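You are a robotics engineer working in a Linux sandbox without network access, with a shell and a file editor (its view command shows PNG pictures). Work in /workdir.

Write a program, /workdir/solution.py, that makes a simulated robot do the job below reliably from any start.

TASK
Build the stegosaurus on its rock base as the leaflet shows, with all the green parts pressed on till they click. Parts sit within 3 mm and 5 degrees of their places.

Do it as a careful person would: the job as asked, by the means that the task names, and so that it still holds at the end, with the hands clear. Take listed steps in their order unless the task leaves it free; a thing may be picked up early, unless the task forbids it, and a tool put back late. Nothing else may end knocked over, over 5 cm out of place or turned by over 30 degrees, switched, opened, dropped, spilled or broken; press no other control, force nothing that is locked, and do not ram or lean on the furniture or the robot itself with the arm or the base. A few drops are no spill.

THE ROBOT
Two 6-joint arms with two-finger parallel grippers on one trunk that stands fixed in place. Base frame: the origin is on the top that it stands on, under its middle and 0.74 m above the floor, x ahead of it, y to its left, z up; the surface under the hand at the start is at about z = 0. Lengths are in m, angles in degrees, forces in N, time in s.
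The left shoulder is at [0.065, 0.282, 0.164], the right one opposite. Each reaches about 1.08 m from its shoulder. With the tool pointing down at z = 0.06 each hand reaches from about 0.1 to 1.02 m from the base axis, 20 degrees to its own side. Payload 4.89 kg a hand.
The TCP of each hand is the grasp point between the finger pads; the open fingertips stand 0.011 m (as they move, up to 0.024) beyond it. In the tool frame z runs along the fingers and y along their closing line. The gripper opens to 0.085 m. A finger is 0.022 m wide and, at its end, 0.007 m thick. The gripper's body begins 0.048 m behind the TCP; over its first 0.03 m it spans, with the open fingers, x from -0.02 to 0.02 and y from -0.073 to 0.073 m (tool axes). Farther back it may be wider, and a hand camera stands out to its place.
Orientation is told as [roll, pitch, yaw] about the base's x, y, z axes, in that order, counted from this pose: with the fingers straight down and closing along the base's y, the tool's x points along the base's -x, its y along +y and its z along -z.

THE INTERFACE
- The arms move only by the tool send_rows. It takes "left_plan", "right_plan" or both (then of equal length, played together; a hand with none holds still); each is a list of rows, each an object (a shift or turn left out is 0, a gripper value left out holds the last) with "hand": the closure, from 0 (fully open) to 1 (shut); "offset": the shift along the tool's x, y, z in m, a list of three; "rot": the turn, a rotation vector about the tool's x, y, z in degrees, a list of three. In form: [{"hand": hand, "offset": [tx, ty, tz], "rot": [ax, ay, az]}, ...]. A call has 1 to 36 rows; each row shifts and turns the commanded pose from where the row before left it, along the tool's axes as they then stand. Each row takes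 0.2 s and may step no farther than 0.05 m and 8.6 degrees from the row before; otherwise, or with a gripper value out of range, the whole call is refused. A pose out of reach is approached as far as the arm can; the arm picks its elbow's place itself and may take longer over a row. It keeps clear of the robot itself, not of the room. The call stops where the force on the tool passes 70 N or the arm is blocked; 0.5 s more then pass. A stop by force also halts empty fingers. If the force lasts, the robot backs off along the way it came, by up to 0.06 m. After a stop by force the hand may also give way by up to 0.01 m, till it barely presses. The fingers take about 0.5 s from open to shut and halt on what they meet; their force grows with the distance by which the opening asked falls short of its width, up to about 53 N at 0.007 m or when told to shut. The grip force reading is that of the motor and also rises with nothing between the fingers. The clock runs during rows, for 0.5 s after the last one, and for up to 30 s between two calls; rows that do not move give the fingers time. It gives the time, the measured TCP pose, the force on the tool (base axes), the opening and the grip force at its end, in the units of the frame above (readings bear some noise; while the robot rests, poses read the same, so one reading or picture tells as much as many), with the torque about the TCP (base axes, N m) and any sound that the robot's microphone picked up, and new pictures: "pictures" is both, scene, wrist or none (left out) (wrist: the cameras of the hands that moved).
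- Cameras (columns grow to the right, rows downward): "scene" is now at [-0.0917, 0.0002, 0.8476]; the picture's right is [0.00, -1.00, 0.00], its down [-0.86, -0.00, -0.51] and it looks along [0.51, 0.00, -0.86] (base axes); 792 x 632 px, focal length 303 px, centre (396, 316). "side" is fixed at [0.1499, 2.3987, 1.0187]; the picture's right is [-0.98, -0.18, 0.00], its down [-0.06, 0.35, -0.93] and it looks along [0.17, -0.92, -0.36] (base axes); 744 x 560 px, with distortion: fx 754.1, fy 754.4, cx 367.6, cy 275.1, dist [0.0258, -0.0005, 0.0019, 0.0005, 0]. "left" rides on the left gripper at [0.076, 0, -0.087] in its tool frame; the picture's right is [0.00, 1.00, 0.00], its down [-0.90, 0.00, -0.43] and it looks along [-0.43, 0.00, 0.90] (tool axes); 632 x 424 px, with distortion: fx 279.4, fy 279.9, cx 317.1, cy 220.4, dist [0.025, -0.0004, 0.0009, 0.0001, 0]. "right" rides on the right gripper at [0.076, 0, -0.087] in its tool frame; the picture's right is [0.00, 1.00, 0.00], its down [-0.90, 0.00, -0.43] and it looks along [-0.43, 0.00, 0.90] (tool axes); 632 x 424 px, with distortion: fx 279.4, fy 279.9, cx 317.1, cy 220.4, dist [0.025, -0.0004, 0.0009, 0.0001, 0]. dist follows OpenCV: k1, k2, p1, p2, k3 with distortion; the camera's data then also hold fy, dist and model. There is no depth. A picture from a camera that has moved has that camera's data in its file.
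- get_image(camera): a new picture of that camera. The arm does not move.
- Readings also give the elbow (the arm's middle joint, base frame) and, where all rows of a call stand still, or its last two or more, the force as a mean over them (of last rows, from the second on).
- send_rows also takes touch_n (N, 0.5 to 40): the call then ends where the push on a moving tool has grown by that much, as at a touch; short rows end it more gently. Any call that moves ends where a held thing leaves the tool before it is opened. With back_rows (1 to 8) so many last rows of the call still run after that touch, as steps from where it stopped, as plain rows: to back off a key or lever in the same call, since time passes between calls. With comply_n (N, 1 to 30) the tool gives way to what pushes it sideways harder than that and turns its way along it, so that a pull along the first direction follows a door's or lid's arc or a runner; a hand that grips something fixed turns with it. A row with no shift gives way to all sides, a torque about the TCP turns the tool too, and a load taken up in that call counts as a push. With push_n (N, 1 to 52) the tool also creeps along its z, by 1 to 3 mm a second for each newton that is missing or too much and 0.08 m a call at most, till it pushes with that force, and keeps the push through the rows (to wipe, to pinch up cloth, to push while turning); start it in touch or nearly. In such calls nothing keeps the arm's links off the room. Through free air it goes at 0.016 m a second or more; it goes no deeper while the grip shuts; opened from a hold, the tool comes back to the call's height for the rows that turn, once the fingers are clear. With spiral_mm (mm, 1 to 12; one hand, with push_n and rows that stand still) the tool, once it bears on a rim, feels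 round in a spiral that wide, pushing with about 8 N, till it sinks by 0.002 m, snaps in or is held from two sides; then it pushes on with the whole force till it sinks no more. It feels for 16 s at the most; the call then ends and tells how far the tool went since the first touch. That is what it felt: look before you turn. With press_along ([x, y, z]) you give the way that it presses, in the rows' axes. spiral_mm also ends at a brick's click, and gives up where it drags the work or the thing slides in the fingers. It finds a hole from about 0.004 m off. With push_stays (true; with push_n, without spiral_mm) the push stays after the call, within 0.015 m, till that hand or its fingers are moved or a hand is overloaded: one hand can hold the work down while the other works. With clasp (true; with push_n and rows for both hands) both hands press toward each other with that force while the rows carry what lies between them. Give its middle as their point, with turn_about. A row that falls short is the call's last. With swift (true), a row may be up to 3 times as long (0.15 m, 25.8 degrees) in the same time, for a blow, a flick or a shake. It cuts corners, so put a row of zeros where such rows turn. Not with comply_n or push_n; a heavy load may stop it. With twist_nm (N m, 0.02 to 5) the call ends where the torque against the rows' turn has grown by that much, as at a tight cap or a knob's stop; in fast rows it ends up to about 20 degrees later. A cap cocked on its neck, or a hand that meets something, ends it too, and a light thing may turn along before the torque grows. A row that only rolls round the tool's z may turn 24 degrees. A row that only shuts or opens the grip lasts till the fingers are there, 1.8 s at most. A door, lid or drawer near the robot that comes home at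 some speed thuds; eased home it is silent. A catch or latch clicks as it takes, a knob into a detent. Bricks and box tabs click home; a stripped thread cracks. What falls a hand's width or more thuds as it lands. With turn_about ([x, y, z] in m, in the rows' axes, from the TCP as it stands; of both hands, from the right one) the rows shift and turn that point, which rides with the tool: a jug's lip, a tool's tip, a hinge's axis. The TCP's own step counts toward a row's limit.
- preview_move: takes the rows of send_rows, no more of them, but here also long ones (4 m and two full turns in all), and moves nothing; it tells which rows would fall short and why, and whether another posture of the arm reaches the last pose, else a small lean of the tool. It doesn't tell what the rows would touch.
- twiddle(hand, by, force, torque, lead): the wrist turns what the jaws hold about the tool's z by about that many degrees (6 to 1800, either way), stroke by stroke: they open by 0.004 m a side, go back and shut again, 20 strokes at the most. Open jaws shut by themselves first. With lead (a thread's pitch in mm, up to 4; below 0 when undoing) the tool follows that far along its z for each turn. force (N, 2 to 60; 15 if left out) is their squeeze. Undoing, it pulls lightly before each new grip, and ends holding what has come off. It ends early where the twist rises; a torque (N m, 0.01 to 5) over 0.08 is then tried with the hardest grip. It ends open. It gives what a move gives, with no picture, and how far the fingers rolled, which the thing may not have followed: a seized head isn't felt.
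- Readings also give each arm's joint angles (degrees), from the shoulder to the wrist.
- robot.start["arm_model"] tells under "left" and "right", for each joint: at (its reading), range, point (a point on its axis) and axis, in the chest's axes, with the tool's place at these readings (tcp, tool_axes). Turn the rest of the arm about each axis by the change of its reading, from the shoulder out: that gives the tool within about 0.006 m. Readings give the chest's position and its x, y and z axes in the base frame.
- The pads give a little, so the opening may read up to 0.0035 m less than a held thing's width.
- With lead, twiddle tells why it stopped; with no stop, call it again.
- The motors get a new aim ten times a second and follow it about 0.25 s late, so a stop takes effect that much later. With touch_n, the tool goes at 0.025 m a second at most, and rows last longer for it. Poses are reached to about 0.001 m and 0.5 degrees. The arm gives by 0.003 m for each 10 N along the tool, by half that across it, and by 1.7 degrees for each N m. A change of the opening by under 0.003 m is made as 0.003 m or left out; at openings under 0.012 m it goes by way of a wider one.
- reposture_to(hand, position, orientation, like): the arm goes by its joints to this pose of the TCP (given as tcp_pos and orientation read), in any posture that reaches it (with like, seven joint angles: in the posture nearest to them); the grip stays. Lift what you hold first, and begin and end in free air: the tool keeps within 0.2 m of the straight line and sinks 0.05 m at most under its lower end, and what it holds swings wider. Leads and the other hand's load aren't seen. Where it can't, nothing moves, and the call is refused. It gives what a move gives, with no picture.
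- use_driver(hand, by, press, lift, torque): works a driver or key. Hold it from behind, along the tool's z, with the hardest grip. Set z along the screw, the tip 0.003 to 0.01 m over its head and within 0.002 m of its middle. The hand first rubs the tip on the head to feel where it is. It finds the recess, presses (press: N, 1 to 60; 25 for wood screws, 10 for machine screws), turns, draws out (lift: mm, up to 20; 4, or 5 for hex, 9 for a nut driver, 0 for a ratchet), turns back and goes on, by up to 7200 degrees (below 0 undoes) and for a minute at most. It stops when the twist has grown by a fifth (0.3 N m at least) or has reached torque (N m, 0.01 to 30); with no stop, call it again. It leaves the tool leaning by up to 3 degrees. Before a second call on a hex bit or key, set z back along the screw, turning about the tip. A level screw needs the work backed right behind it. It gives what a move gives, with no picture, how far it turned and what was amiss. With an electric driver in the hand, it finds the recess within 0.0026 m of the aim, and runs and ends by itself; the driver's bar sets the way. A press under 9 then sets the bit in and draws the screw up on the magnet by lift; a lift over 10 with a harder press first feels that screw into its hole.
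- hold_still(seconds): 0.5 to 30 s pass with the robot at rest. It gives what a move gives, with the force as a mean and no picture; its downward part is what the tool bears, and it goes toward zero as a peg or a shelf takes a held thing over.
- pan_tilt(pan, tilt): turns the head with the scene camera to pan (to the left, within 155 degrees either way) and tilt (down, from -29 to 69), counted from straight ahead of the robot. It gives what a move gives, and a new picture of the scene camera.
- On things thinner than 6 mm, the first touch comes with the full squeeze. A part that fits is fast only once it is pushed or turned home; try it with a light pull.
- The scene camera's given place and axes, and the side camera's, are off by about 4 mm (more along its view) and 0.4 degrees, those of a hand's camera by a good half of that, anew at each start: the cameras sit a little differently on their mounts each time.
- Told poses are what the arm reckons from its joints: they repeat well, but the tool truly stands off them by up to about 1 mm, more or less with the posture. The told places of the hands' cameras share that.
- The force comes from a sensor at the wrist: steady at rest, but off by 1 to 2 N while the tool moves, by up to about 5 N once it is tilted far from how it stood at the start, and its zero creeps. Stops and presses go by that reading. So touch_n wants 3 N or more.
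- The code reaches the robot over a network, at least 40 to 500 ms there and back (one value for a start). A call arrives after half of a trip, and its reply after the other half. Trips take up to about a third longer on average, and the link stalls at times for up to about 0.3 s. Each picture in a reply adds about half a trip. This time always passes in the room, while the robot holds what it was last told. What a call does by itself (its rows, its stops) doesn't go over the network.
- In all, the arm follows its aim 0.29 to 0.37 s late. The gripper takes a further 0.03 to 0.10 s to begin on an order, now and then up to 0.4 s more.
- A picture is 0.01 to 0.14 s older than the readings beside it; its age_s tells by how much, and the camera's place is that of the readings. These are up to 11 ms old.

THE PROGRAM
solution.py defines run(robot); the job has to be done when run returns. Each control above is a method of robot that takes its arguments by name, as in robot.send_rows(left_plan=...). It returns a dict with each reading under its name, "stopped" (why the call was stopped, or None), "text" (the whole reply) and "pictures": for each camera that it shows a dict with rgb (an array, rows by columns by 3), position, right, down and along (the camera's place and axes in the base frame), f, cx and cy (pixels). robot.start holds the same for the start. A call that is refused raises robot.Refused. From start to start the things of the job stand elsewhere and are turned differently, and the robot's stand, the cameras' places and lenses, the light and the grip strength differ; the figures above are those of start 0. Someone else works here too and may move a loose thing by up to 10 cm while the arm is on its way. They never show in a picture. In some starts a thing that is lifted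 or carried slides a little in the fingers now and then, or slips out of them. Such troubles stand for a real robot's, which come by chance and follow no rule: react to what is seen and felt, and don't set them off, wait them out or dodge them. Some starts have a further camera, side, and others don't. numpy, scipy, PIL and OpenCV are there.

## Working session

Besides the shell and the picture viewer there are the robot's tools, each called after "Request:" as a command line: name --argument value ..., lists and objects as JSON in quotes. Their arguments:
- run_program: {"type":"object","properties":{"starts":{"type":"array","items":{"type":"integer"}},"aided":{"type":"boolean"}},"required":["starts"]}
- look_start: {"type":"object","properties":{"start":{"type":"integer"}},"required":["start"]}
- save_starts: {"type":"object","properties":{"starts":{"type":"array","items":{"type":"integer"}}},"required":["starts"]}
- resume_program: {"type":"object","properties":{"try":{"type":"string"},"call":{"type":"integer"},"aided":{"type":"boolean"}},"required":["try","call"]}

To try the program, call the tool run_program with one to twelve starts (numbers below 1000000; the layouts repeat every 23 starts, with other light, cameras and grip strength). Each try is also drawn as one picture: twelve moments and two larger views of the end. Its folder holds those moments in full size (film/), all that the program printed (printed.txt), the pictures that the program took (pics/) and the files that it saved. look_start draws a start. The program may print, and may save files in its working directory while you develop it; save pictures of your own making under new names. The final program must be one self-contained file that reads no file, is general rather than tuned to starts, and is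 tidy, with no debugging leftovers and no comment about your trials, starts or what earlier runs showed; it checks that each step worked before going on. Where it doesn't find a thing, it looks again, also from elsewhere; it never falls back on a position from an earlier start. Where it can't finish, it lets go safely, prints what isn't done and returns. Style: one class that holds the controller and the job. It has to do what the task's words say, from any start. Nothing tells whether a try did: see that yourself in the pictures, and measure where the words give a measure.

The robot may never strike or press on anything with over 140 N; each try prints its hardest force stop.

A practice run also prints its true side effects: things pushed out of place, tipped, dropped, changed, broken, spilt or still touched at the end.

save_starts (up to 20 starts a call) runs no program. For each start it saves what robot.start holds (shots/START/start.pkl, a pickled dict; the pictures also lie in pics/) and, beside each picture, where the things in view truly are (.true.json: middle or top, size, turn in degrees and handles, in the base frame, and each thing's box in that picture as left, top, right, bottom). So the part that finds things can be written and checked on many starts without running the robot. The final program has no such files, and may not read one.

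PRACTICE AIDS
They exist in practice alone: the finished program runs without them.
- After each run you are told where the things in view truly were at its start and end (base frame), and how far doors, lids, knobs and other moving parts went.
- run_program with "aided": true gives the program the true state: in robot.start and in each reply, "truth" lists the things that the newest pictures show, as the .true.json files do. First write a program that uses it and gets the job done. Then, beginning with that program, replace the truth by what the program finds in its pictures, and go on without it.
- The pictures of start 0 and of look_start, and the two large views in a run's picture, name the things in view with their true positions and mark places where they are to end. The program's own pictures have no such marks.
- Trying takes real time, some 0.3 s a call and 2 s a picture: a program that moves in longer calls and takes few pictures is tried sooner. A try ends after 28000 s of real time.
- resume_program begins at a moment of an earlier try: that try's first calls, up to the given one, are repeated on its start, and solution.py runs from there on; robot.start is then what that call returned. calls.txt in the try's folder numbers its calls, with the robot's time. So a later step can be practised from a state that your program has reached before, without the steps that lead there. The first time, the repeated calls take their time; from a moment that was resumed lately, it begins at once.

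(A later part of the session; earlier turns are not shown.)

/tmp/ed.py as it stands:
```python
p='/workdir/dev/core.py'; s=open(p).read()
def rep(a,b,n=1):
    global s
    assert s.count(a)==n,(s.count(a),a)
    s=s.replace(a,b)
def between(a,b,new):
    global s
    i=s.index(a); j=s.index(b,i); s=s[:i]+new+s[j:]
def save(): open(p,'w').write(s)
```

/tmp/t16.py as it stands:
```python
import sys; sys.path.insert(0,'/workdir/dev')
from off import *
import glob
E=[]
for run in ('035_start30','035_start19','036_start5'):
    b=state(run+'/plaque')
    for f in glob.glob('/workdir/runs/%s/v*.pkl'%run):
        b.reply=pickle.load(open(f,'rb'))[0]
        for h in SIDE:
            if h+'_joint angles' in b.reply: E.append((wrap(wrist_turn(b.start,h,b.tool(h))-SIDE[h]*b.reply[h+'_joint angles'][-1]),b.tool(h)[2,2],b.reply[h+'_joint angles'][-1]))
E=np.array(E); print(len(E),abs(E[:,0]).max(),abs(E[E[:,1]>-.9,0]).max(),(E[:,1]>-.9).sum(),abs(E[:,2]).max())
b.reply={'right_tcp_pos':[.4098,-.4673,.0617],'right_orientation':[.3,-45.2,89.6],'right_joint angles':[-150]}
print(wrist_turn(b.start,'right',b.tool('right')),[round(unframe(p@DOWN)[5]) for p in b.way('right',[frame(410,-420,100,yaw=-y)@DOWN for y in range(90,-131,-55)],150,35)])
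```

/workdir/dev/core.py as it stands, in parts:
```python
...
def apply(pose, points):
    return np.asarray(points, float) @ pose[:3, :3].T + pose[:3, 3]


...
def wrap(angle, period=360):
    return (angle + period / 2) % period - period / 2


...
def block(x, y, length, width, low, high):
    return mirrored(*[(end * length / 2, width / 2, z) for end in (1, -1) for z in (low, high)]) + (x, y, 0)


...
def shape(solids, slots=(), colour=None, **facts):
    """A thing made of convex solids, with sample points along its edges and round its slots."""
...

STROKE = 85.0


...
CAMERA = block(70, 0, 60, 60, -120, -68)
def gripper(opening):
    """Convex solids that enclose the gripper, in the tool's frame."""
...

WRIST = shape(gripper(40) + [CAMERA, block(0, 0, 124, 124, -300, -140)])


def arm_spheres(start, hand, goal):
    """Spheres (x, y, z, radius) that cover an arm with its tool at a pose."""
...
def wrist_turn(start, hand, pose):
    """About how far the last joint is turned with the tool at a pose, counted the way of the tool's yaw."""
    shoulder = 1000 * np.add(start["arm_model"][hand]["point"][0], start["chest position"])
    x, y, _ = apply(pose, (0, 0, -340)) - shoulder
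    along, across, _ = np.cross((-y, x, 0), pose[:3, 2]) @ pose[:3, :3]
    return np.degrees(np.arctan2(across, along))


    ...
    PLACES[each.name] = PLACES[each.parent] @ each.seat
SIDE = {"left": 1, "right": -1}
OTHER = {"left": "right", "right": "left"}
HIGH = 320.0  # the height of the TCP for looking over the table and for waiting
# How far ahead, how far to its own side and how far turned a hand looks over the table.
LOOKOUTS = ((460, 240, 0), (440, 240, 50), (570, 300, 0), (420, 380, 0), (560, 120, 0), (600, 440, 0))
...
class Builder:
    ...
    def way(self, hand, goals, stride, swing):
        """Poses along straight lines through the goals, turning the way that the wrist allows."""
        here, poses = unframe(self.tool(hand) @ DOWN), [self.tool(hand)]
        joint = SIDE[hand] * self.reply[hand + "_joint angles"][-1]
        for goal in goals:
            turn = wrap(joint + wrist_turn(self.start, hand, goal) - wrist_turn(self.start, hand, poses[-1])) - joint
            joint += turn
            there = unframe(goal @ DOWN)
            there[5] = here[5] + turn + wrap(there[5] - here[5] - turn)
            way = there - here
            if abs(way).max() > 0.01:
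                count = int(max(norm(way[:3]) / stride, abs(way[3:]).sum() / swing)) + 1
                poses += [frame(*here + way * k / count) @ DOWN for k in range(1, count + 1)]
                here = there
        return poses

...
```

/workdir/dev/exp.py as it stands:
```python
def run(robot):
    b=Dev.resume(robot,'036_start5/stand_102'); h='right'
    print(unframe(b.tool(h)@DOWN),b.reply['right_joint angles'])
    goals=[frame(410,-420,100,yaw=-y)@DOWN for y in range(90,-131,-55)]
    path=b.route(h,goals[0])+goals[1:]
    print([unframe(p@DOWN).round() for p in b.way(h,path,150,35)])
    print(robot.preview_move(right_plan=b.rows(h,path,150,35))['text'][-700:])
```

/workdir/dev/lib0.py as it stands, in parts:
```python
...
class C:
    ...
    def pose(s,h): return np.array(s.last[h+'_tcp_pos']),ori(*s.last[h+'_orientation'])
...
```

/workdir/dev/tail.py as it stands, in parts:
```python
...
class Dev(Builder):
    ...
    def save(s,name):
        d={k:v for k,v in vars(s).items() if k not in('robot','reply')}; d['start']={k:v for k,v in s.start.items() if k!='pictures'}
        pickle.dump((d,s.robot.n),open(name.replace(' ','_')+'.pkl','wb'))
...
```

```bash
cd /workdir; cat > /tmp/e8.py <<'E'
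exec(open('/tmp/ed.py').read())
rep('''    """About how far the last joint is turned with the tool at a pose, counted the way of the tool's yaw."""
    shoulder = 1000 * np.add(start["arm_model"][hand]["point"][0], start["chest position"])
    x, y, _ = apply(pose, (0, 0, -340)) - shoulder
    along, across, _ = np.cross((-y, x, 0), pose[:3, 2]) @ pose[:3, :3]
''','''    """How far the last joint is turned with the tool at a pose, counted the way of the tool's yaw."""
    shoulder = 1000 * np.add(start["arm_model"][hand]["point"][0], start["chest position"])
    x, y, _ = apply(pose, WRIST_CENTRE) - shoulder
    pan = np.arctan2(y, x) + SIDE[hand] * np.arcsin(WRIST_OFFSET / max(np.hypot(x, y), WRIST_OFFSET))
    along, across, _ = np.cross((-np.sin(pan), np.cos(pan), 0), pose[:3, 2]) @ pose[:3, :3]
''')
rep('''WRIST = shape(gripper(40) + [CAMERA, block(0, 0, 124, 124, -300, -140)])
''','''WRIST = shape(gripper(40) + [CAMERA, block(0, 0, 124, 124, -300, -140)])
WRIST_CENTRE = (0, 0, -242)  # where the last two joints' axes meet
WRIST_OFFSET = 134  # how far that point stands beside the arm's plane
''')
rep('''        joint = SIDE[hand] * self.reply[hand + "_joint angles"][-1]
        for goal in goals:
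            turn = wrap(joint + wrist_turn(self.start, hand, goal) - wrist_turn(self.start, hand, poses[-1])) - joint
            joint += turn
''','''        for goal in goals:
            turn = wrist_turn(self.start, hand, goal) - wrist_turn(self.start, hand, poses[-1])
''')
rep('''SIDE = {"left": 1, "right": -1}
OTHER = {"left": "right", "right": "left"}
''','')
rep('''STROKE = 85.0
''','''SIDE = {"left": 1, "right": -1}
OTHER = {"left": "right", "right": "left"}
STROKE = 85.0
''')
save()
E
python3 /tmp/e8.py; python3 /tmp/t16.py; cat dev/exp_whole.py; cat dev/tail.py; cat dev/mk.sh
```

```text
1310 0.16794511358759223 0.16794511358759223 110 162.5
149.99478176728016 [90, 64, 38, 13, -13, -39, -64, -90, -62, -35, -7, 20, 48, 75, 102, 130]
import builtins
_log=open('log.txt','w')
def print(*a):
    builtins.print(*a,file=_log,flush=True)
    if not str(a[0]).startswith('['): builtins.print(*a)
def run(robot):
    t=time.time(); b=Dev(Rec(robot)); b.run(); print('real %.0f s'%(time.time()-t))


import pickle, time, warnings
np.set_printoptions(suppress=True,precision=2,linewidth=170)
class Rec:
    def __init__(s,r,n=0): s._r=r; s.n=n; s.start=r.start; s.Refused=r.Refused
    def __getattr__(s,k):
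        f=getattr(s._r,k)
        def g(**a):
            s.n+=1; return f(**a)
        return g
class Dev(Builder):
    quiet=0; seat=np.eye(4)
    def say(s,*a): print('[%d %.0f]'%(s.robot.n,s.reply['time']),*a)
    def fit(s,thing,views,spread,radii=(5,3,2),calibrate=False):
        p0=thing.pose; r=super().fit(thing,views,spread,radii,calibrate)
        if not s.quiet and spread[0]!=.5 and spread[3]<8: s.say('  fit',thing.kind,'held' if thing is s.held[views[0].hand] else 'agree' if spread[0]==.3 else '','%.2f'%r,unframe(thing.pose),'d',unframe(inv(p0)@thing.pose),unframe(s.mount_error[views[0].hand]) if calibrate else '')
        return r
    def fit_best(s,thing,views,spread,*a,**k):
        q=s.quiet; s.quiet=1; p0=thing.pose; r=super().fit_best(thing,views,spread,*a,**k); s.quiet=q
        if not q: s.say('  best',thing.kind,'held' if thing is s.held[views[0].hand] else '','%.2f'%r,unframe(thing.pose),'d',unframe(inv(p0)@thing.pose))
        return r
    def take_stock(s,v):
        s.quiet=1; super().take_stock(v); s.quiet=0
        s.say('  stock','; '.join('%s %s %.2f r%d'%(t.kind,unframe(t.pose)[[0,1,5]].round(),t.share,t.range) for t in s.loose))
    def send(s,hand,rows,**o):
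        try: return super().send(hand,rows,**o)
        finally:
            extra=[l for l in s.reply['text'].split('\n') if not l.startswith(('stops so far','left_','right_','time','chest','head pan','left joints','right joints'))]
            if extra: s.say('  TEXT',hand,' | '.join(extra))
    def push(s,hand,force,seconds,**o):
        r=super().push(hand,force,seconds,**o)
        d=unframe(inv(s.seat)@s.tool(hand)@s.held[hand].pose) if s.held[hand] else unframe(s.tool(hand)@DOWN)
        s.say('  ','spiral' if 'spiral_mm' in o else 'push',hand,force,d,'F',s.reply[hand+'_wrist_force'],'open %.1f'%s.opening(hand)); return r
    def insert(s,hand,seat,*a): s.seat=seat; return super().insert(hand,seat,*a)
    def choose_grasp(s,*a):
        r=super().choose_grasp(*a); s.say('  grasp',r,r and 'gap %.1f'%s.clearance(s.grasp(a[1],r[0]),r[1],a[1])); return r
    def rock(s,hand):
        super().rock(hand); s.say('  ','rock',hand,18,unframe(inv(s.seat)@s.tool(hand)@s.held[hand].pose),'F',s.reply[hand+'_wrist_force'],'open %.1f'%s.opening(hand))
    def put_aside(s,h): s.say('  ASIDE',s.stray.kind,unframe(s.stray.pose)); super().put_aside(h)
    def shove(s,h,a,b): s.say('  SHOVE',h,unframe(a@DOWN),unframe(b@DOWN)); super().shove(h,a,b); s.say('  set',unframe(s.stray.pose))
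    def choose_pinch(s,part,hands):
        r=super().choose_pinch(part,hands); r and s.say('  PINCH',r[0],unframe(part.pose),'tool',unframe(r[1]@DOWN),r[2],'hold',unframe(inv(part.pose)@r[1]@DOWN)); return r
    def fit_stray(s,v,spot):
        s.quiet=1; r=super().fit_stray(v,spot); s.quiet=0; s.say('  STRAY',s.stray.kind,spot,'%.2f'%r,unframe(s.stray.pose),v[0].hand,'mid',middle(s.stray)); return r
    def hand_over(s,*a): s.say('  HANDOVER'); super().hand_over(*a); s.say('  handed')
    def set_down(s,h): s.say('  SETDOWN',h); super().set_down(h); s.say('  set',unframe(s.stray.pose))
    def stand_up(s,h): s.save('stand_%d'%s.robot.n); s.say('  STANDUP'); super().stand_up(h)
    def close_on(s,h,kind,g,w):
        try: super().close_on(h,kind,g,w)
        finally: s.say('  closed',h,'w',w,'open %.1f'%s.opening(h),'off',unframe(inv(g)@s.tool(h)))
    def slide_leaflet(s,g): s.say('SLIDE',unframe(s.leaflet.pose),unframe(g)); super().slide_leaflet(g)
    def view_of(s,name):
        v=super().view_of(name)
        pickle.dump(({k:x for k,x in s.reply.items() if k!='pictures'},s.reply['pictures'][name]),open('v%03d_%s.pkl'%(s.robot.n,name),'wb'))
        return v
    def persist(s,name,*a):
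        s.save(name); s.say('=====',name); super().persist(name,*a)
    def save(s,name):
        d={k:v for k,v in vars(s).items() if k not in('robot','reply')}; d['start']={k:v for k,v in s.start.items() if k!='pictures'}
        pickle.dump((d,s.robot.n),open(name.replace(' ','_')+'.pkl','wb'))
    @classmethod
    def resume(c,robot,f):
        s=c.__new__(c); d,n=pickle.load(open('/workdir/runs/'+f+'.pkl','rb')); s.aside=[]; s.tried=[]; s.missed=[]; vars(s).update(d); s.robot=Rec(robot,n); s.reply=robot.start; return s
cd /workdir; cat dev/core.py dev/tail.py dev/exp.py > solution.py; python3 -c "import solution"
```

```bash
cd /workdir; cp dev/exp_whole.py dev/exp.py; sh dev/mk.sh; rm -f log.txt; cp dev/core.py dev/core_v8.py
```

```text
(no output)
```

Request:
run_program --starts '[46,47,48,49,50,51,52,53,54,55,56,57]'

```text
start 46: the program ran to its end; ended at 877 s after 463 calls; force stops 0; side effects: none; picture: runs/038_start46/film.png
truly, at the start (base frame, m): rock base middle [0.516, -0.071, 0.011], turned 69.0 degrees; model belly middle [0.529, -0.34, 0.016], turned 89.0 degrees; red back plate middle [0.563, 0.315, 0.03], turned 100.0 degrees; orange back plate middle [0.521, 0.206, 0.026], turned 100.0 degrees; orange back plate middle [0.496, 0.354, 0.026], turned 100.0 degrees; yellow back plate middle [0.572, 0.266, 0.023], turned 100.0 degrees; pink back plate middle [0.504, 0.305, 0.02], turned 100.0 degrees; yellow back plate middle [0.512, 0.256, 0.023], turned 100.0 degrees; pink back plate middle [0.555, 0.364, 0.02], turned 100.0 degrees; tail spike middle [0.487, 0.404, 0.024], turned 100.0 degrees; tail spike middle [0.547, 0.413, 0.024], turned 100.0 degrees; title plaque middle [0.58, 0.216, 0.018],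 turned 100.0 degrees; thin leg middle [0.652, -0.187, 0.022], turned 89.0 degrees; thin leg middle [0.589, -0.277, 0.022], turned 115.0 degrees; thick leg middle [0.642, -0.277, 0.022], turned 88.0 degrees; thick leg middle [0.51, -0.467, 0.022], turned 90.0 degrees
truly, at the end (base frame, m): rock base middle [0.517, -0.071, 0.011], turned 68.0 degrees; model belly middle [0.515, -0.071, 0.066], turned 68.0 degrees; red back plate middle [0.515, -0.071, 0.125], turned 68.0 degrees; orange back plate middle [0.528, -0.035, 0.118], turned 68.0 degrees; orange back plate middle [0.5, -0.105, 0.118], turned 68.0 degrees; yellow back plate middle [0.547, 0.011, 0.106], turned 68.0 degrees; pink back plate middle [0.558, 0.038, 0.101], turned 68.0 degrees; yellow back plate middle [0.484, -0.147, 0.105], turned 68.0 degrees; pink back plate middle [0.474, -0.173, 0.099], turned 69.0 degrees; tail spike middle [0.569, 0.066, 0.101], turned 69.0 degrees; tail spike middle [0.579, 0.092, 0.099], turned 68.0 degrees; title plaque middle [0.557, -0.088, 0.019], turned 68.0 degrees; thin leg middle [0.486, -0.108, 0.036], turned 68.0 degrees; thin leg middle [0.511, -0.118, 0.036], turned 68.0 degrees; thick leg middle [0.549, -0.036, 0.036], turned 68.0 degrees; thick leg middle [0.514, -0.022, 0.036], turned 68.0 degrees
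The stegosaurus is built.
real 1727 s

start 47: the program ran to its end; ended at 958 s after 470 calls; force stops 0; side effects: none; picture: runs/038_start47/film.png
truly, at the start (base frame, m): rock base middle [0.472, -0.059, 0.011], turned 72.0 degrees; model belly middle [0.513, -0.354, 0.016], turned 86.0 degrees; red back plate middle [0.548, 0.307, 0.03], turned 73.0 degrees; orange back plate middle [0.462, 0.228, 0.026], turned 73.0 degrees; orange back plate middle [0.505, 0.372, 0.026], turned 73.0 degrees; yellow back plate middle [0.534, 0.259, 0.023], turned 73.0 degrees; pink back plate middle [0.49, 0.324, 0.02], turned 73.0 degrees; yellow back plate middle [0.476, 0.276, 0.023], turned 73.0 degrees; pink back plate middle [0.562, 0.355, 0.02], turned 73.0 degrees; tail spike middle [0.519, 0.42, 0.024], turned 73.0 degrees; tail spike middle [0.577, 0.403, 0.024], turned 73.0 degrees; title plaque middle [0.519, 0.211, 0.018], turned 73.0 degrees; thin leg middle [0.617, -0.14, 0.022], turned 91.0 degrees; thin leg middle [0.58, -0.371, 0.022], turned 68.0 degrees; thick leg middle [0.514, -0.22, 0.022], turned 84.0 degrees; thick leg middle [0.585, -0.431, 0.022], turned 129.0 degrees
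truly, at the end (base frame, m): rock base middle [0.473, -0.059, 0.011], turned 71.0 degrees; model belly middle [0.471, -0.059, 0.066], turned 71.0 degrees; red back plate middle [0.471, -0.059, 0.125], turned 70.0 degrees; orange back plate middle [0.483, -0.023, 0.118], turned 70.0 degrees; orange back plate middle [0.459, -0.095, 0.118], turned 71.0 degrees; yellow back plate middle [0.444, -0.138, 0.105], turned 71.0 degrees; pink back plate middle [0.508, 0.051, 0.101], turned 71.0 degrees; yellow back plate middle [0.5, 0.023, 0.106], turned 72.0 degrees; pink back plate middle [0.436, -0.164, 0.099], turned 72.0 degrees; tail spike middle [0.518, 0.08, 0.101], turned 71.0 degrees; tail spike middle [0.527, 0.107, 0.099], turned 72.0 degrees; title plaque middle [0.514, -0.075, 0.019], turned 71.0 degrees; thin leg middle [0.444, -0.098, 0.036], turned 71.0 degrees; thin leg middle [0.469, -0.106, 0.036], turned 71.0 degrees; thick leg middle [0.503, -0.023, 0.036], turned 71.0 degrees; thick leg middle [0.467, -0.011, 0.036], turned 71.0 degrees
hind orange plate, attempt 1: the orange plate is no longer where it was
The stegosaurus is built.
real 1810 s

start 48: the program ran to its end; ended at 935 s after 593 calls; force stops 0; side effects: none; picture: runs/038_start48/film.png
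truly, at the start (base frame, m): rock base middle [0.472, -0.062, 0.011], turned 68.0 degrees; model belly middle [0.547, -0.381, 0.016], turned 88.0 degrees; red back plate middle [0.55, 0.219, 0.03], turned 63.0 degrees; orange back plate middle [0.451, 0.158, 0.026], turned 63.0 degrees; orange back plate middle [0.519, 0.291, 0.026], turned 63.0 degrees; yellow back plate middle [0.527, 0.175, 0.023], turned 63.0 degrees; pink back plate middle [0.497, 0.247, 0.02], turned 63.0 degrees; yellow back plate middle [0.474, 0.202, 0.023], turned 63.0 degrees; pink back plate middle [0.573, 0.264, 0.02], turned 63.0 degrees; tail spike middle [0.542, 0.336, 0.024], turned 63.0 degrees; tail spike middle [0.596, 0.308, 0.024], turned 63.0 degrees; title plaque middle [0.505, 0.13, 0.018], turned 63.0 degrees; thin leg middle [0.552, -0.231, 0.022], turned 58.0 degrees; thin leg middle [0.605, -0.377, 0.022], turned 98.0 degrees; thick leg middle [0.629, -0.2, 0.022], turned 70.0 degrees; thick leg middle [0.639, -0.324, 0.022], turned 120.0 degrees
truly, at the end (base frame, m): rock base middle [0.472, -0.063, 0.011], turned 67.0 degrees; model belly middle [0.469, -0.063, 0.066], turned 67.0 degrees; red back plate middle [0.469, -0.063, 0.125], turned 67.0 degrees; orange back plate middle [0.484, -0.028, 0.118], turned 67.0 degrees; orange back plate middle [0.455, -0.098, 0.118], turned 68.0 degrees; yellow back plate middle [0.437, -0.14, 0.105], turned 67.0 degrees; pink back plate middle [0.426, -0.166, 0.099], turned 67.0 degrees; yellow back plate middle [0.503, 0.017, 0.106], turned 67.0 degrees; pink back plate middle [0.515, 0.045, 0.101], turned 67.0 degrees; tail spike middle [0.537, 0.098, 0.099], turned 67.0 degrees; tail spike middle [0.526, 0.072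, 0.101], turned 67.0 degrees; title plaque middle [0.512, -0.081, 0.019], turned 68.0 degrees; thin leg middle [0.44, -0.1, 0.036], turned 67.0 degrees; thin leg middle [0.464, -0.11, 0.036], turned 67.0 degrees; thick leg middle [0.504, -0.029, 0.036], turned 67.0 degrees; thick leg middle [0.469, -0.014, 0.036], turned 67.0 degrees
plaque, attempt 1: the plaque slipped out of the fingers
The stegosaurus is built.
real 1732 s

start 49: the program ran to its end; ended at 1222 s after 674 calls; force stops 0; side effects: none; picture: runs/038_start49/film.png
truly, at the start (base frame, m): rock base middle [0.531, -0.068, 0.011], turned 97.0 degrees; model belly middle [0.527, -0.331, 0.016], turned 91.0 degrees; red back plate middle [0.557, 0.201, 0.03], turned 77.0 degrees; orange back plate middle [0.476, 0.117, 0.026], turned 77.0 degrees; orange back plate middle [0.51, 0.263, 0.026], turned 77.0 degrees; yellow back plate middle [0.546, 0.152, 0.023], turned 77.0 degrees; pink back plate middle [0.499, 0.214, 0.02], turned 77.0 degrees; yellow back plate middle [0.487, 0.166, 0.023], turned 77.0 degrees; pink back plate middle [0.569, 0.249, 0.02], turned 77.0 degrees; tail spike middle [0.522, 0.312, 0.024], turned 77.0 degrees; tail spike middle [0.58, 0.298, 0.024], turned 77.0 degrees; title plaque middle [0.534, 0.103, 0.018], turned 77.0 degrees; thin leg middle [0.656, -0.209, 0.022], turned 75.0 degrees; thin leg middle [0.641, -0.274, 0.022], turned 68.0 degrees; thick leg middle [0.591, -0.298, 0.022], turned 95.0 degrees; thick leg middle [0.53, -0.468, 0.022], turned 91.0 degrees
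truly, at the end (base frame, m): rock base middle [0.533, -0.068, 0.011], turned 97.0 degrees; model belly middle [0.53, -0.069, 0.066], turned 97.0 degrees; red back plate middle [0.531, -0.069, 0.125], turned 97.0 degrees; orange back plate middle [0.535, -0.106, 0.118], turned 97.0 degrees; orange back plate middle [0.526, -0.031, 0.118], turned 97.0 degrees; yellow back plate middle [0.54, -0.151, 0.105], turned 97.0 degrees; pink back plate middle [0.517, 0.047, 0.101], turned 96.0 degrees; yellow back plate middle [0.52, 0.018, 0.106], turned 97.0 degrees; pink back plate middle [0.543, -0.179, 0.099], turned 97.0 degrees; tail spike middle [0.513, 0.077, 0.101], turned 96.0 degrees; tail spike middle [0.511, 0.105, 0.099], turned 96.0 degrees; title plaque middle [0.576, -0.064, 0.019], turned 97.0 degrees; thin leg middle [0.522, -0.115, 0.036], turned 96.0 degrees; thin leg middle [0.549, -0.112, 0.036], turned 96.0 degrees; thick leg middle [0.507, -0.027, 0.036], turned 97.0 degrees; thick leg middle [0.544, -0.022, 0.036], turned 97.0 degrees
The stegosaurus is built.
real 1997 s

start 50: the program ran to its end; ended at 944 s after 492 calls; force stops 0; side effects: none; picture: runs/038_start50/film.png
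truly, at the start (base frame, m): rock base middle [0.53, -0.067, 0.011], turned 117.0 degrees; model belly middle [0.544, -0.368, 0.016], turned 94.0 degrees; red back plate middle [0.595, 0.31, 0.03], turned 95.0 degrees; orange back plate middle [0.544, 0.205, 0.026], turned 95.0 degrees; orange back plate middle [0.531, 0.355, 0.026], turned 95.0 degrees; yellow back plate middle [0.6, 0.26, 0.023], turned 95.0 degrees; pink back plate middle [0.535, 0.305, 0.02], turned 95.0 degrees; yellow back plate middle [0.54, 0.255, 0.023], turned 95.0 degrees; pink back plate middle [0.591, 0.36, 0.02], turned 95.0 degrees; tail spike middle [0.526, 0.404, 0.024], turned 95.0 degrees; tail spike middle [0.586, 0.41, 0.024], turned 95.0 degrees; title plaque middle [0.604, 0.211, 0.018], turned 95.0 degrees; thin leg middle [0.515, -0.252, 0.022], turned 93.0 degrees; thin leg middle [0.481, -0.335, 0.022], turned 79.0 degrees; thick leg middle [0.645, -0.241, 0.022], turned 64.0 degrees; thick leg middle [0.653, -0.362, 0.022], turned 82.0 degrees
truly, at the end (base frame, m): rock base middle [0.531, -0.067, 0.011], turned 116.0 degrees; model belly middle [0.529, -0.07, 0.066], turned 117.0 degrees; red back plate middle [0.529, -0.069, 0.125], turned 117.0 degrees; orange back plate middle [0.546, -0.104, 0.118], turned 115.0 degrees; orange back plate middle [0.513, -0.035, 0.118], turned 116.0 degrees; yellow back plate middle [0.491, 0.008, 0.106], turned 116.0 degrees; pink back plate middle [0.579, -0.169, 0.099], turned 117.0 degrees; yellow back plate middle [0.566, -0.144, 0.105], turned 116.0 degrees; pink back plate middle [0.477, 0.035, 0.101], turned 116.0 degrees; tail spike middle [0.464, 0.062, 0.101], turned 116.0 degrees; tail spike middle [0.451,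 0.087, 0.099], turned 116.0 degrees; title plaque middle [0.57, -0.049, 0.019], turned 117.0 degrees; thin leg middle [0.561, -0.104, 0.036], turned 116.0 degrees; thin leg middle [0.537, -0.116, 0.036], turned 116.0 degrees; thick leg middle [0.526, -0.02, 0.036], turned 116.0 degrees; thick leg middle [0.492, -0.037, 0.036], turned 116.0 degrees
The stegosaurus is built.
real 1696 s

start 51: the program ran to its end; ended at 879 s after 474 calls; force stops 0; side effects: none; picture: runs/038_start51/film.png
truly, at the start (base frame, m): rock base middle [0.485, -0.06, 0.011], turned 118.0 degrees; model belly middle [0.541, -0.377, 0.016], turned 84.0 degrees; red back plate middle [0.564, 0.282, 0.03], turned 99.0 degrees; orange back plate middle [0.519, 0.174, 0.026], turned 99.0 degrees; orange back plate middle [0.497, 0.322, 0.026], turned 99.0 degrees; yellow back plate middle [0.571, 0.233, 0.023], turned 99.0 degrees; pink back plate middle [0.504, 0.273, 0.02], turned 99.0 degrees; yellow back plate middle [0.512, 0.224, 0.023], turned 99.0 degrees; pink back plate middle [0.556, 0.331, 0.02], turned 99.0 degrees; tail spike middle [0.489, 0.372, 0.024], turned 99.0 degrees; tail spike middle [0.549, 0.381, 0.024], turned 99.0 degrees; title plaque middle [0.579, 0.183, 0.018], turned 99.0 degrees; thin leg middle [0.631, -0.284, 0.022], turned 92.0 degrees; thin leg middle [0.605, -0.374, 0.022], turned 90.0 degrees; thick leg middle [0.643, -0.329, 0.022], turned 103.0 degrees; thick leg middle [0.65, -0.416, 0.022], turned 91.0 degrees
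truly, at the end (base frame, m): rock base middle [0.486, -0.06, 0.011], turned 119.0 degrees; model belly middle [0.485, -0.062, 0.066], turned 118.0 degrees; red back plate middle [0.486, -0.062, 0.125], turned 118.0 degrees; orange back plate middle [0.467, -0.029, 0.118], turned 118.0 degrees; orange back plate middle [0.503, -0.096, 0.118], turned 118.0 degrees; yellow back plate middle [0.524, -0.135, 0.105], turned 118.0 degrees; pink back plate middle [0.538, -0.16, 0.099], turned 118.0 degrees; yellow back plate middle [0.444, 0.015, 0.106], turned 118.0 degrees; pink back plate middle [0.43, 0.041, 0.101], turned 118.0 degrees; tail spike middle [0.416, 0.067, 0.101], turned 118.0 degrees; tail spike middle [0.403, 0.092, 0.099], turned 118.0 degrees; title plaque middle [0.525, -0.04, 0.019], turned 119.0 degrees; thin leg middle [0.518, -0.095, 0.036], turned 119.0 degrees; thin leg middle [0.495, -0.108, 0.036], turned 119.0 degrees; thick leg middle [0.48, -0.013, 0.036], turned 119.0 degrees; thick leg middle [0.447, -0.032, 0.036], turned 119.0 degrees
The stegosaurus is built.
real 1710 s

start 52: the program ran to its end; ended at 1003 s after 546 calls; force stops 0; side effects: none; picture: runs/038_start52/film.png
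truly, at the start (base frame, m): rock base middle [0.496, -0.001, 0.011], turned 81.0 degrees; model belly middle [0.524, -0.355, 0.016], turned 101.0 degrees; red back plate middle [0.613, 0.279, 0.03], turned 86.0 degrees; orange back plate middle [0.546, 0.184, 0.026], turned 86.0 degrees; orange back plate middle [0.557, 0.333, 0.026], turned 86.0 degrees; yellow back plate middle [0.609, 0.229, 0.023], turned 86.0 degrees; pink back plate middle [0.553, 0.283, 0.02], turned 86.0 degrees; yellow back plate middle [0.549, 0.234, 0.023], turned 86.0 degrees; pink back plate middle [0.617, 0.329, 0.02], turned 86.0 degrees; tail spike middle [0.56, 0.383, 0.024], turned 86.0 degrees; tail spike middle [0.62, 0.379, 0.024], turned 86.0 degrees; title plaque middle [0.606, 0.179, 0.018], turned 86.0 degrees; thin leg middle [0.535, -0.181, 0.022], turned 79.0 degrees; thin leg middle [0.598, -0.426, 0.022], turned 99.0 degrees; thick leg middle [0.635, -0.31, 0.022], turned 119.0 degrees; thick leg middle [0.645, -0.452, 0.022], turned 53.0 degrees
truly, at the end (base frame, m): rock base middle [0.498, -0.001, 0.011], turned 81.0 degrees; model belly middle [0.496, -0.001, 0.066], turned 81.0 degrees; red back plate middle [0.496, -0.002, 0.125], turned 81.0 degrees; orange back plate middle [0.49, -0.039, 0.118], turned 81.0 degrees; orange back plate middle [0.502, 0.036, 0.118], turned 82.0 degrees; yellow back plate middle [0.51, 0.085, 0.106], turned 81.0 degrees; pink back plate middle [0.479, -0.111, 0.099], turned 82.0 degrees; yellow back plate middle [0.483, -0.083, 0.105], turned 81.0 degrees; pink back plate middle [0.515, 0.114, 0.101], turned 80.0 degrees; tail spike middle [0.52, 0.144, 0.101], turned 80.0 degrees; tail spike middle [0.524, 0.171,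 0.099], turned 80.0 degrees; title plaque middle [0.541, -0.008, 0.019], turned 82.0 degrees; thin leg middle [0.502, -0.048, 0.036], turned 81.0 degrees; thin leg middle [0.475, -0.044, 0.036], turned 81.0 degrees; thick leg middle [0.521, 0.04, 0.036], turned 81.0 degrees; thick leg middle [0.484, 0.046, 0.036], turned 81.0 degrees
The stegosaurus is built.
real 1782 s

start 53: the program ran to its end; ended at 971 s after 492 calls; force stops 0; side effects: none; picture: runs/038_start53/film.png
truly, at the start (base frame, m): rock base middle [0.501, -0.064, 0.011], turned 71.0 degrees; model belly middle [0.544, -0.383, 0.016], turned 89.0 degrees; red back plate middle [0.554, 0.318, 0.03], turned 113.0 degrees; orange back plate middle [0.539, 0.202, 0.026], turned 113.0 degrees; orange back plate middle [0.479, 0.34, 0.026], turned 113.0 degrees; yellow back plate middle [0.574, 0.272, 0.023], turned 113.0 degrees; pink back plate middle [0.499, 0.294, 0.02], turned 113.0 degrees; yellow back plate middle [0.519, 0.248, 0.023], turned 113.0 degrees; pink back plate middle [0.534, 0.364, 0.02], turned 113.0 degrees; tail spike middle [0.459, 0.386, 0.024], turned 113.0 degrees; tail spike middle [0.514, 0.41, 0.024], turned 113.0 degrees; title plaque middle [0.594, 0.226, 0.018], turned 113.0 degrees; thin leg middle [0.655, -0.136, 0.022], turned 81.0 degrees; thin leg middle [0.64, -0.25, 0.022], turned 99.0 degrees; thick leg middle [0.629, -0.321, 0.022], turned 98.0 degrees; thick leg middle [0.616, -0.423, 0.022], turned 117.0 degrees
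truly, at the end (base frame, m): rock base middle [0.583, -0.011, 0.011], turned 66.0 degrees; model belly middle [0.58, -0.011, 0.066], turned 66.0 degrees; red back plate middle [0.58, -0.011, 0.125], turned 66.0 degrees; orange back plate middle [0.565, -0.046, 0.118], turned 66.0 degrees; orange back plate middle [0.596, 0.024, 0.118], turned 66.0 degrees; yellow back plate middle [0.546, -0.086, 0.105], turned 66.0 degrees; pink back plate middle [0.628, 0.096, 0.101], turned 66.0 degrees; yellow back plate middle [0.615, 0.069, 0.106], turned 66.0 degrees; pink back plate middle [0.535, -0.112, 0.099], turned 66.0 degrees; tail spike middle [0.64, 0.124, 0.101], turned 66.0 degrees; tail spike middle [0.652, 0.149, 0.099], turned 66.0 degrees; thin leg middle [0.55, -0.047, 0.036], turned 66.0 degrees; thin leg middle [0.574, -0.058, 0.036], turned 66.0 degrees; thick leg middle [0.616, 0.022, 0.036], turned 66.0 degrees; thick leg middle [0.582, 0.038, 0.036], turned 66.0 degrees; model back middle [0.58, -0.011, 0.093], turned 66.0 degrees
The stegosaurus is built.
real 1792 s

start 54: the program ran to its end; ended at 977 s after 443 calls; force stops 0; side effects: none; picture: runs/038_start54/film.png
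truly, at the start (base frame, m): rock base middle [0.457, -0.031, 0.011], turned 103.0 degrees; model belly middle [0.521, -0.32, 0.016], turned 97.0 degrees; red back plate middle [0.546, 0.286, 0.03], turned 68.0 degrees; orange back plate middle [0.452, 0.216, 0.026], turned 68.0 degrees; orange back plate middle [0.509, 0.355, 0.026], turned 68.0 degrees; yellow back plate middle [0.527, 0.239, 0.023], turned 68.0 degrees; pink back plate middle [0.49, 0.309, 0.02], turned 68.0 degrees; yellow back plate middle [0.471, 0.262, 0.023], turned 68.0 degrees; pink back plate middle [0.565, 0.332, 0.02], turned 68.0 degrees; tail spike middle [0.528, 0.401, 0.024], turned 68.0 degrees; tail spike middle [0.584, 0.378, 0.024], turned 68.0 degrees; title plaque middle [0.508, 0.193, 0.018], turned 68.0 degrees; thin leg middle [0.599, -0.261, 0.022], turned 117.0 degrees; thin leg middle [0.619, -0.379, 0.022], turned 126.0 degrees; thick leg middle [0.648, -0.316, 0.022], turned 83.0 degrees; thick leg middle [0.649, -0.436, 0.022], turned 58.0 degrees
truly, at the end (base frame, m): rock base middle [0.46, -0.031, 0.011], turned 103.0 degrees; model belly middle [0.459, -0.033, 0.066], turned 103.0 degrees; red back plate middle [0.459, -0.032, 0.125], turned 103.0 degrees; orange back plate middle [0.45, 0.005, 0.118], turned 103.0 degrees; orange back plate middle [0.467, -0.069, 0.118], turned 103.0 degrees; yellow back plate middle [0.477, -0.113, 0.105], turned 103.0 degrees; pink back plate middle [0.433, 0.081, 0.101], turned 103.0 degrees; yellow back plate middle [0.44, 0.052, 0.106], turned 102.0 degrees; pink back plate middle [0.483, -0.141, 0.099], turned 103.0 degrees; tail spike middle [0.427, 0.111, 0.101], turned 103.0 degrees; tail spike middle [0.421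, 0.138, 0.099], turned 103.0 degrees; title plaque middle [0.503, -0.022, 0.019], turned 102.0 degrees; thin leg middle [0.482, -0.073, 0.036], turned 103.0 degrees; thin leg middle [0.455, -0.079, 0.036], turned 103.0 degrees; thick leg middle [0.467, 0.016, 0.036], turned 103.0 degrees; thick leg middle [0.43, 0.008, 0.036], turned 103.0 degrees
The stegosaurus is built.
real 1759 s

start 55: the program ran to its end; ended at 1264 s after 606 calls; force stops 0; side effects: none; picture: runs/038_start55/film.png
truly, at the start (base frame, m): rock base middle [0.457, -0.016, 0.011], turned 67.0 degrees; model belly middle [0.526, -0.268, 0.016], turned 75.0 degrees; red back plate middle [0.595, 0.262, 0.03], turned 78.0 degrees; orange back plate middle [0.516, 0.176, 0.026], turned 78.0 degrees; orange back plate middle [0.546, 0.323, 0.026], turned 78.0 degrees; yellow back plate middle [0.585, 0.213, 0.023], turned 78.0 degrees; pink back plate middle [0.536, 0.274, 0.02], turned 78.0 degrees; yellow back plate middle [0.526, 0.225, 0.023], turned 78.0 degrees; pink back plate middle [0.605, 0.311, 0.02], turned 78.0 degrees; tail spike middle [0.556, 0.372, 0.024], turned 78.0 degrees; tail spike middle [0.615, 0.36, 0.024], turned 78.0 degrees; title plaque middle [0.575, 0.164, 0.018], turned 78.0 degrees; thin leg middle [0.639, -0.276, 0.022], turned 62.0 degrees; thin leg middle [0.64, -0.326, 0.022], turned 88.0 degrees; thick leg middle [0.61, -0.203, 0.022], turned 96.0 degrees; thick leg middle [0.478, -0.477, 0.022], turned 120.0 degrees
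truly, at the end (base frame, m): rock base middle [0.459, -0.016, 0.011], turned 67.0 degrees; model belly middle [0.457, -0.016, 0.066], turned 67.0 degrees; red back plate middle [0.457, -0.016, 0.125], turned 67.0 degrees; orange back plate middle [0.442, -0.051, 0.118], turned 68.0 degrees; orange back plate middle [0.472, 0.019, 0.118], turned 67.0 degrees; yellow back plate middle [0.49, 0.064, 0.106], turned 67.0 degrees; pink back plate middle [0.414, -0.118, 0.099], turned 68.0 degrees; yellow back plate middle [0.425, -0.093, 0.105], turned 68.0 degrees; pink back plate middle [0.502, 0.092, 0.101], turned 67.0 degrees; tail spike middle [0.513, 0.119, 0.101], turned 67.0 degrees; tail spike middle [0.524, 0.145, 0.099], turned 68.0 degrees; title plaque middle [0.499, -0.034, 0.019], turned 67.0 degrees; thin leg middle [0.451, -0.063, 0.036], turned 67.0 degrees; thin leg middle [0.427, -0.052, 0.036], turned 66.0 degrees; thick leg middle [0.492, 0.018, 0.036], turned 67.0 degrees; thick leg middle [0.457, 0.033, 0.036], turned 67.0 degrees
tail, attempt 1: the tail slipped out of the fingers
The stegosaurus is built.
real 2183 s

start 56: the program ran to its end; ended at 1080 s after 524 calls; force stops 0; side effects: none; picture: runs/038_start56/film.png
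truly, at the start (base frame, m): rock base middle [0.482, -0.061, 0.011], turned 69.0 degrees; model belly middle [0.528, -0.343, 0.016], turned 101.0 degrees; red back plate middle [0.539, 0.303, 0.03], turned 80.0 degrees; orange back plate middle [0.463, 0.215, 0.026], turned 80.0 degrees; orange back plate middle [0.489, 0.363, 0.026], turned 80.0 degrees; yellow back plate middle [0.531, 0.254, 0.023], turned 80.0 degrees; pink back plate middle [0.48, 0.313, 0.02], turned 80.0 degrees; yellow back plate middle [0.472, 0.264, 0.023], turned 80.0 degrees; pink back plate middle [0.548, 0.352, 0.02], turned 80.0 degrees; tail spike middle [0.497, 0.412, 0.024], turned 80.0 degrees; tail spike middle [0.557, 0.402, 0.024], turned 80.0 degrees; title plaque middle [0.522, 0.205, 0.018], turned 80.0 degrees; thin leg middle [0.566, -0.215, 0.022], turned 93.0 degrees; thin leg middle [0.603, -0.401, 0.022], turned 109.0 degrees; thick leg middle [0.645, -0.286, 0.022], turned 104.0 degrees; thick leg middle [0.651, -0.443, 0.022], turned 92.0 degrees
truly, at the end (base frame, m): rock base middle [0.483, -0.061, 0.011], turned 68.0 degrees; model belly middle [0.48, -0.061, 0.066], turned 69.0 degrees; red back plate middle [0.481, -0.061, 0.125], turned 68.0 degrees; orange back plate middle [0.494, -0.025, 0.118], turned 68.0 degrees; orange back plate middle [0.467, -0.096, 0.118], turned 69.0 degrees; yellow back plate middle [0.512, 0.02, 0.106], turned 68.0 degrees; pink back plate middle [0.523, 0.048, 0.101], turned 68.0 degrees; yellow back plate middle [0.45, -0.138, 0.105], turned 69.0 degrees; pink back plate middle [0.44, -0.164, 0.099], turned 68.0 degrees; tail spike middle [0.534, 0.076, 0.101], turned 68.0 degrees; tail spike middle [0.544, 0.102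, 0.099], turned 69.0 degrees; title plaque middle [0.523, -0.078, 0.019], turned 69.0 degrees; thin leg middle [0.476, -0.108, 0.036], turned 68.0 degrees; thin leg middle [0.451, -0.098, 0.036], turned 68.0 degrees; thick leg middle [0.515, -0.026, 0.036], turned 68.0 degrees; thick leg middle [0.48, -0.012, 0.036], turned 68.0 degrees
plaque, attempt 1: no plaque is to be seen in the rack
plaque, attempt 2: the plaque slipped out of the fingers
The stegosaurus is built.
real 1930 s

start 57: the program ran to its end; ended at 1024 s after 510 calls; force stops 0; side effects: none; picture: runs/038_start57/film.png
truly, at the start (base frame, m): rock base middle [0.48, -0.034, 0.011], turned 77.0 degrees; model belly middle [0.507, -0.28, 0.016], turned 90.0 degrees; red back plate middle [0.541, 0.299, 0.03], turned 90.0 degrees; orange back plate middle [0.48, 0.199, 0.026], turned 90.0 degrees; orange back plate middle [0.482, 0.349, 0.026], turned 90.0 degrees; yellow back plate middle [0.541, 0.249, 0.023], turned 90.0 degrees; pink back plate middle [0.481, 0.299, 0.02], turned 90.0 degrees; yellow back plate middle [0.481, 0.249, 0.023], turned 90.0 degrees; pink back plate middle [0.542, 0.349, 0.02], turned 90.0 degrees; tail spike middle [0.482, 0.399, 0.024], turned 90.0 degrees; tail spike middle [0.542, 0.399, 0.024], turned 90.0 degrees; title plaque middle [0.54, 0.199, 0.018], turned 90.0 degrees; thin leg middle [0.649, -0.225, 0.022], turned 114.0 degrees; thin leg middle [0.62, -0.406, 0.022], turned 120.0 degrees; thick leg middle [0.603, -0.303, 0.022], turned 110.0 degrees; thick leg middle [0.496, -0.407, 0.022], turned 124.0 degrees
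truly, at the end (base frame, m): rock base middle [0.482, -0.034, 0.011], turned 77.0 degrees; model belly middle [0.48, -0.035, 0.066], turned 77.0 degrees; red back plate middle [0.48, -0.035, 0.125], turned 76.0 degrees; orange back plate middle [0.489, 0.002, 0.118], turned 77.0 degrees; orange back plate middle [0.471, -0.072, 0.118], turned 77.0 degrees; yellow back plate middle [0.5, 0.05, 0.106], turned 77.0 degrees; pink back plate middle [0.507, 0.079, 0.101], turned 77.0 degrees; yellow back plate middle [0.461, -0.116, 0.105], turned 77.0 degrees; pink back plate middle [0.455, -0.143, 0.099], turned 77.0 degrees; tail spike middle [0.514, 0.108, 0.101], turned 77.0 degrees; tail spike middle [0.521, 0.135, 0.099], turned 77.0 degrees; title plaque middle [0.525, -0.045, 0.019], turned 77.0 degrees; thin leg middle [0.456, -0.075, 0.036], turned 77.0 degrees; thin leg middle [0.483, -0.082, 0.036], turned 76.0 degrees; thick leg middle [0.472, 0.013, 0.036], turned 76.0 degrees; thick leg middle [0.509, 0.005, 0.036], turned 76.0 degrees
neck, attempt 1: the neck is no longer where it was
The stegosaurus is built.
real 1845 s
```

View /workdir/runs/038_start53/film.png

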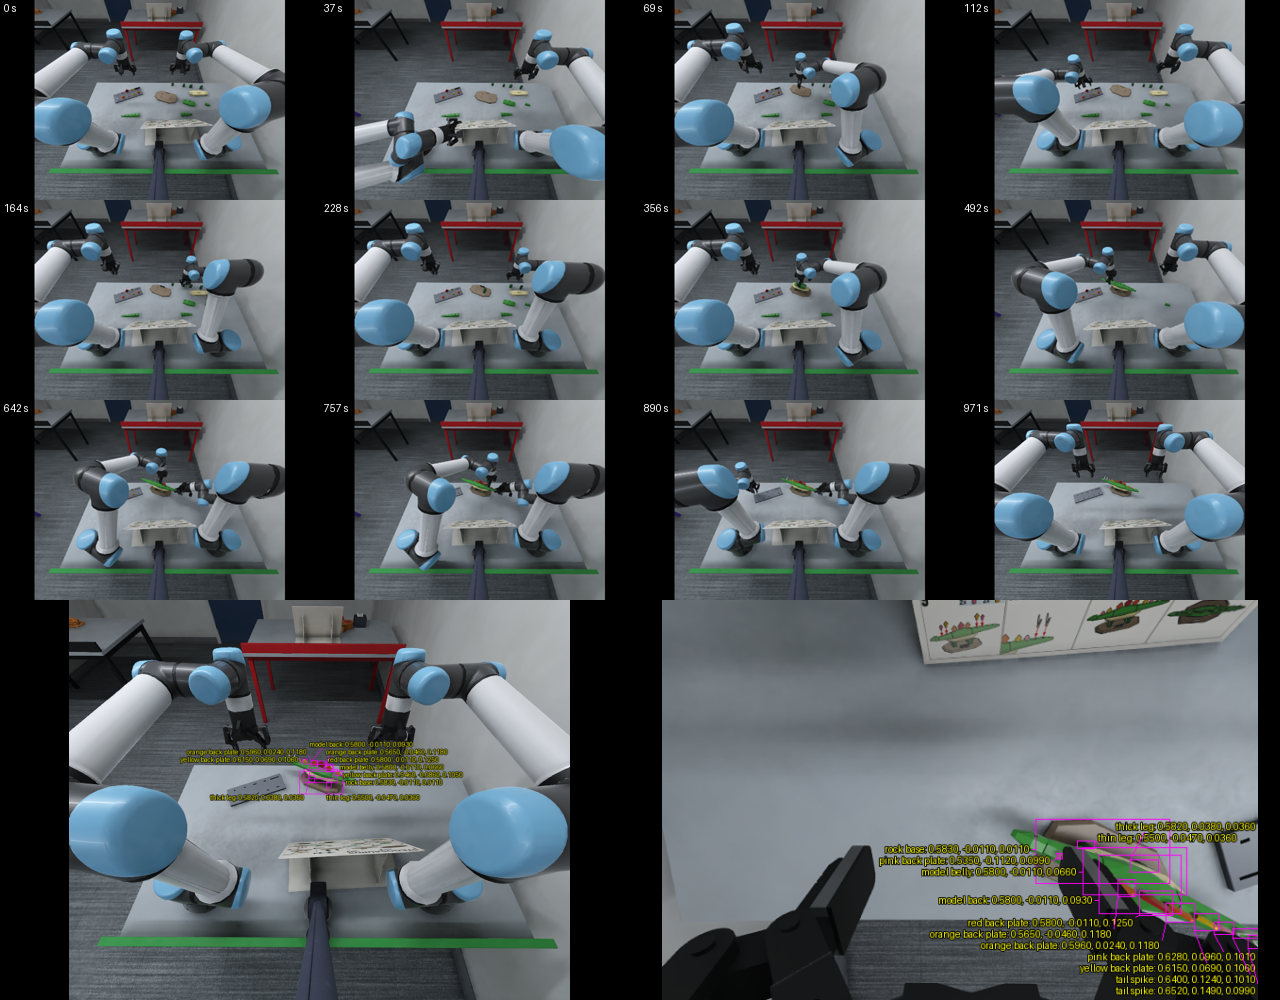

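```bash
cd /workdir; ls runs/038_start53 | grep -v "^v[0-9]" | head -50; ls runs/038_start53/film; for s in 46 47 48 49 50 51 52 53 54 55 56 57; do echo $s $(grep -c "snap" runs/038_start$s/log.txt); done
```

```text
back.pkl
belly.pkl
calls.txt
film
film.png
first_front_leg.pkl
first_hind_leg.pkl
front_orange_plate.pkl
head.pkl
hind_orange_plate.pkl
inner_spike.pkl
log.txt
neck.pkl
outer_spike.pkl
pics
pink_neck_plate.pkl
pink_tail_plate.pkl
plaque.pkl
printed.txt
red_plate.pkl
room_for_the_tail.pkl
second_front_leg.pkl
second_hind_leg.pkl
solution.py
tail.pkl
yellow_neck_plate.pkl
yellow_tail_plate.pkl
00_0s.png
01_37s.png
02_69s.png
03_112s.png
04_164s.png
05_228s.png
06_356s.png
07_492s.png
08_642s.png
09_757s.png
10_890s.png
11_971s.png
46 8
47 8
48 8
49 8
50 8
51 8
52 8
53 8
54 8
55 8
56 8
57 8
```

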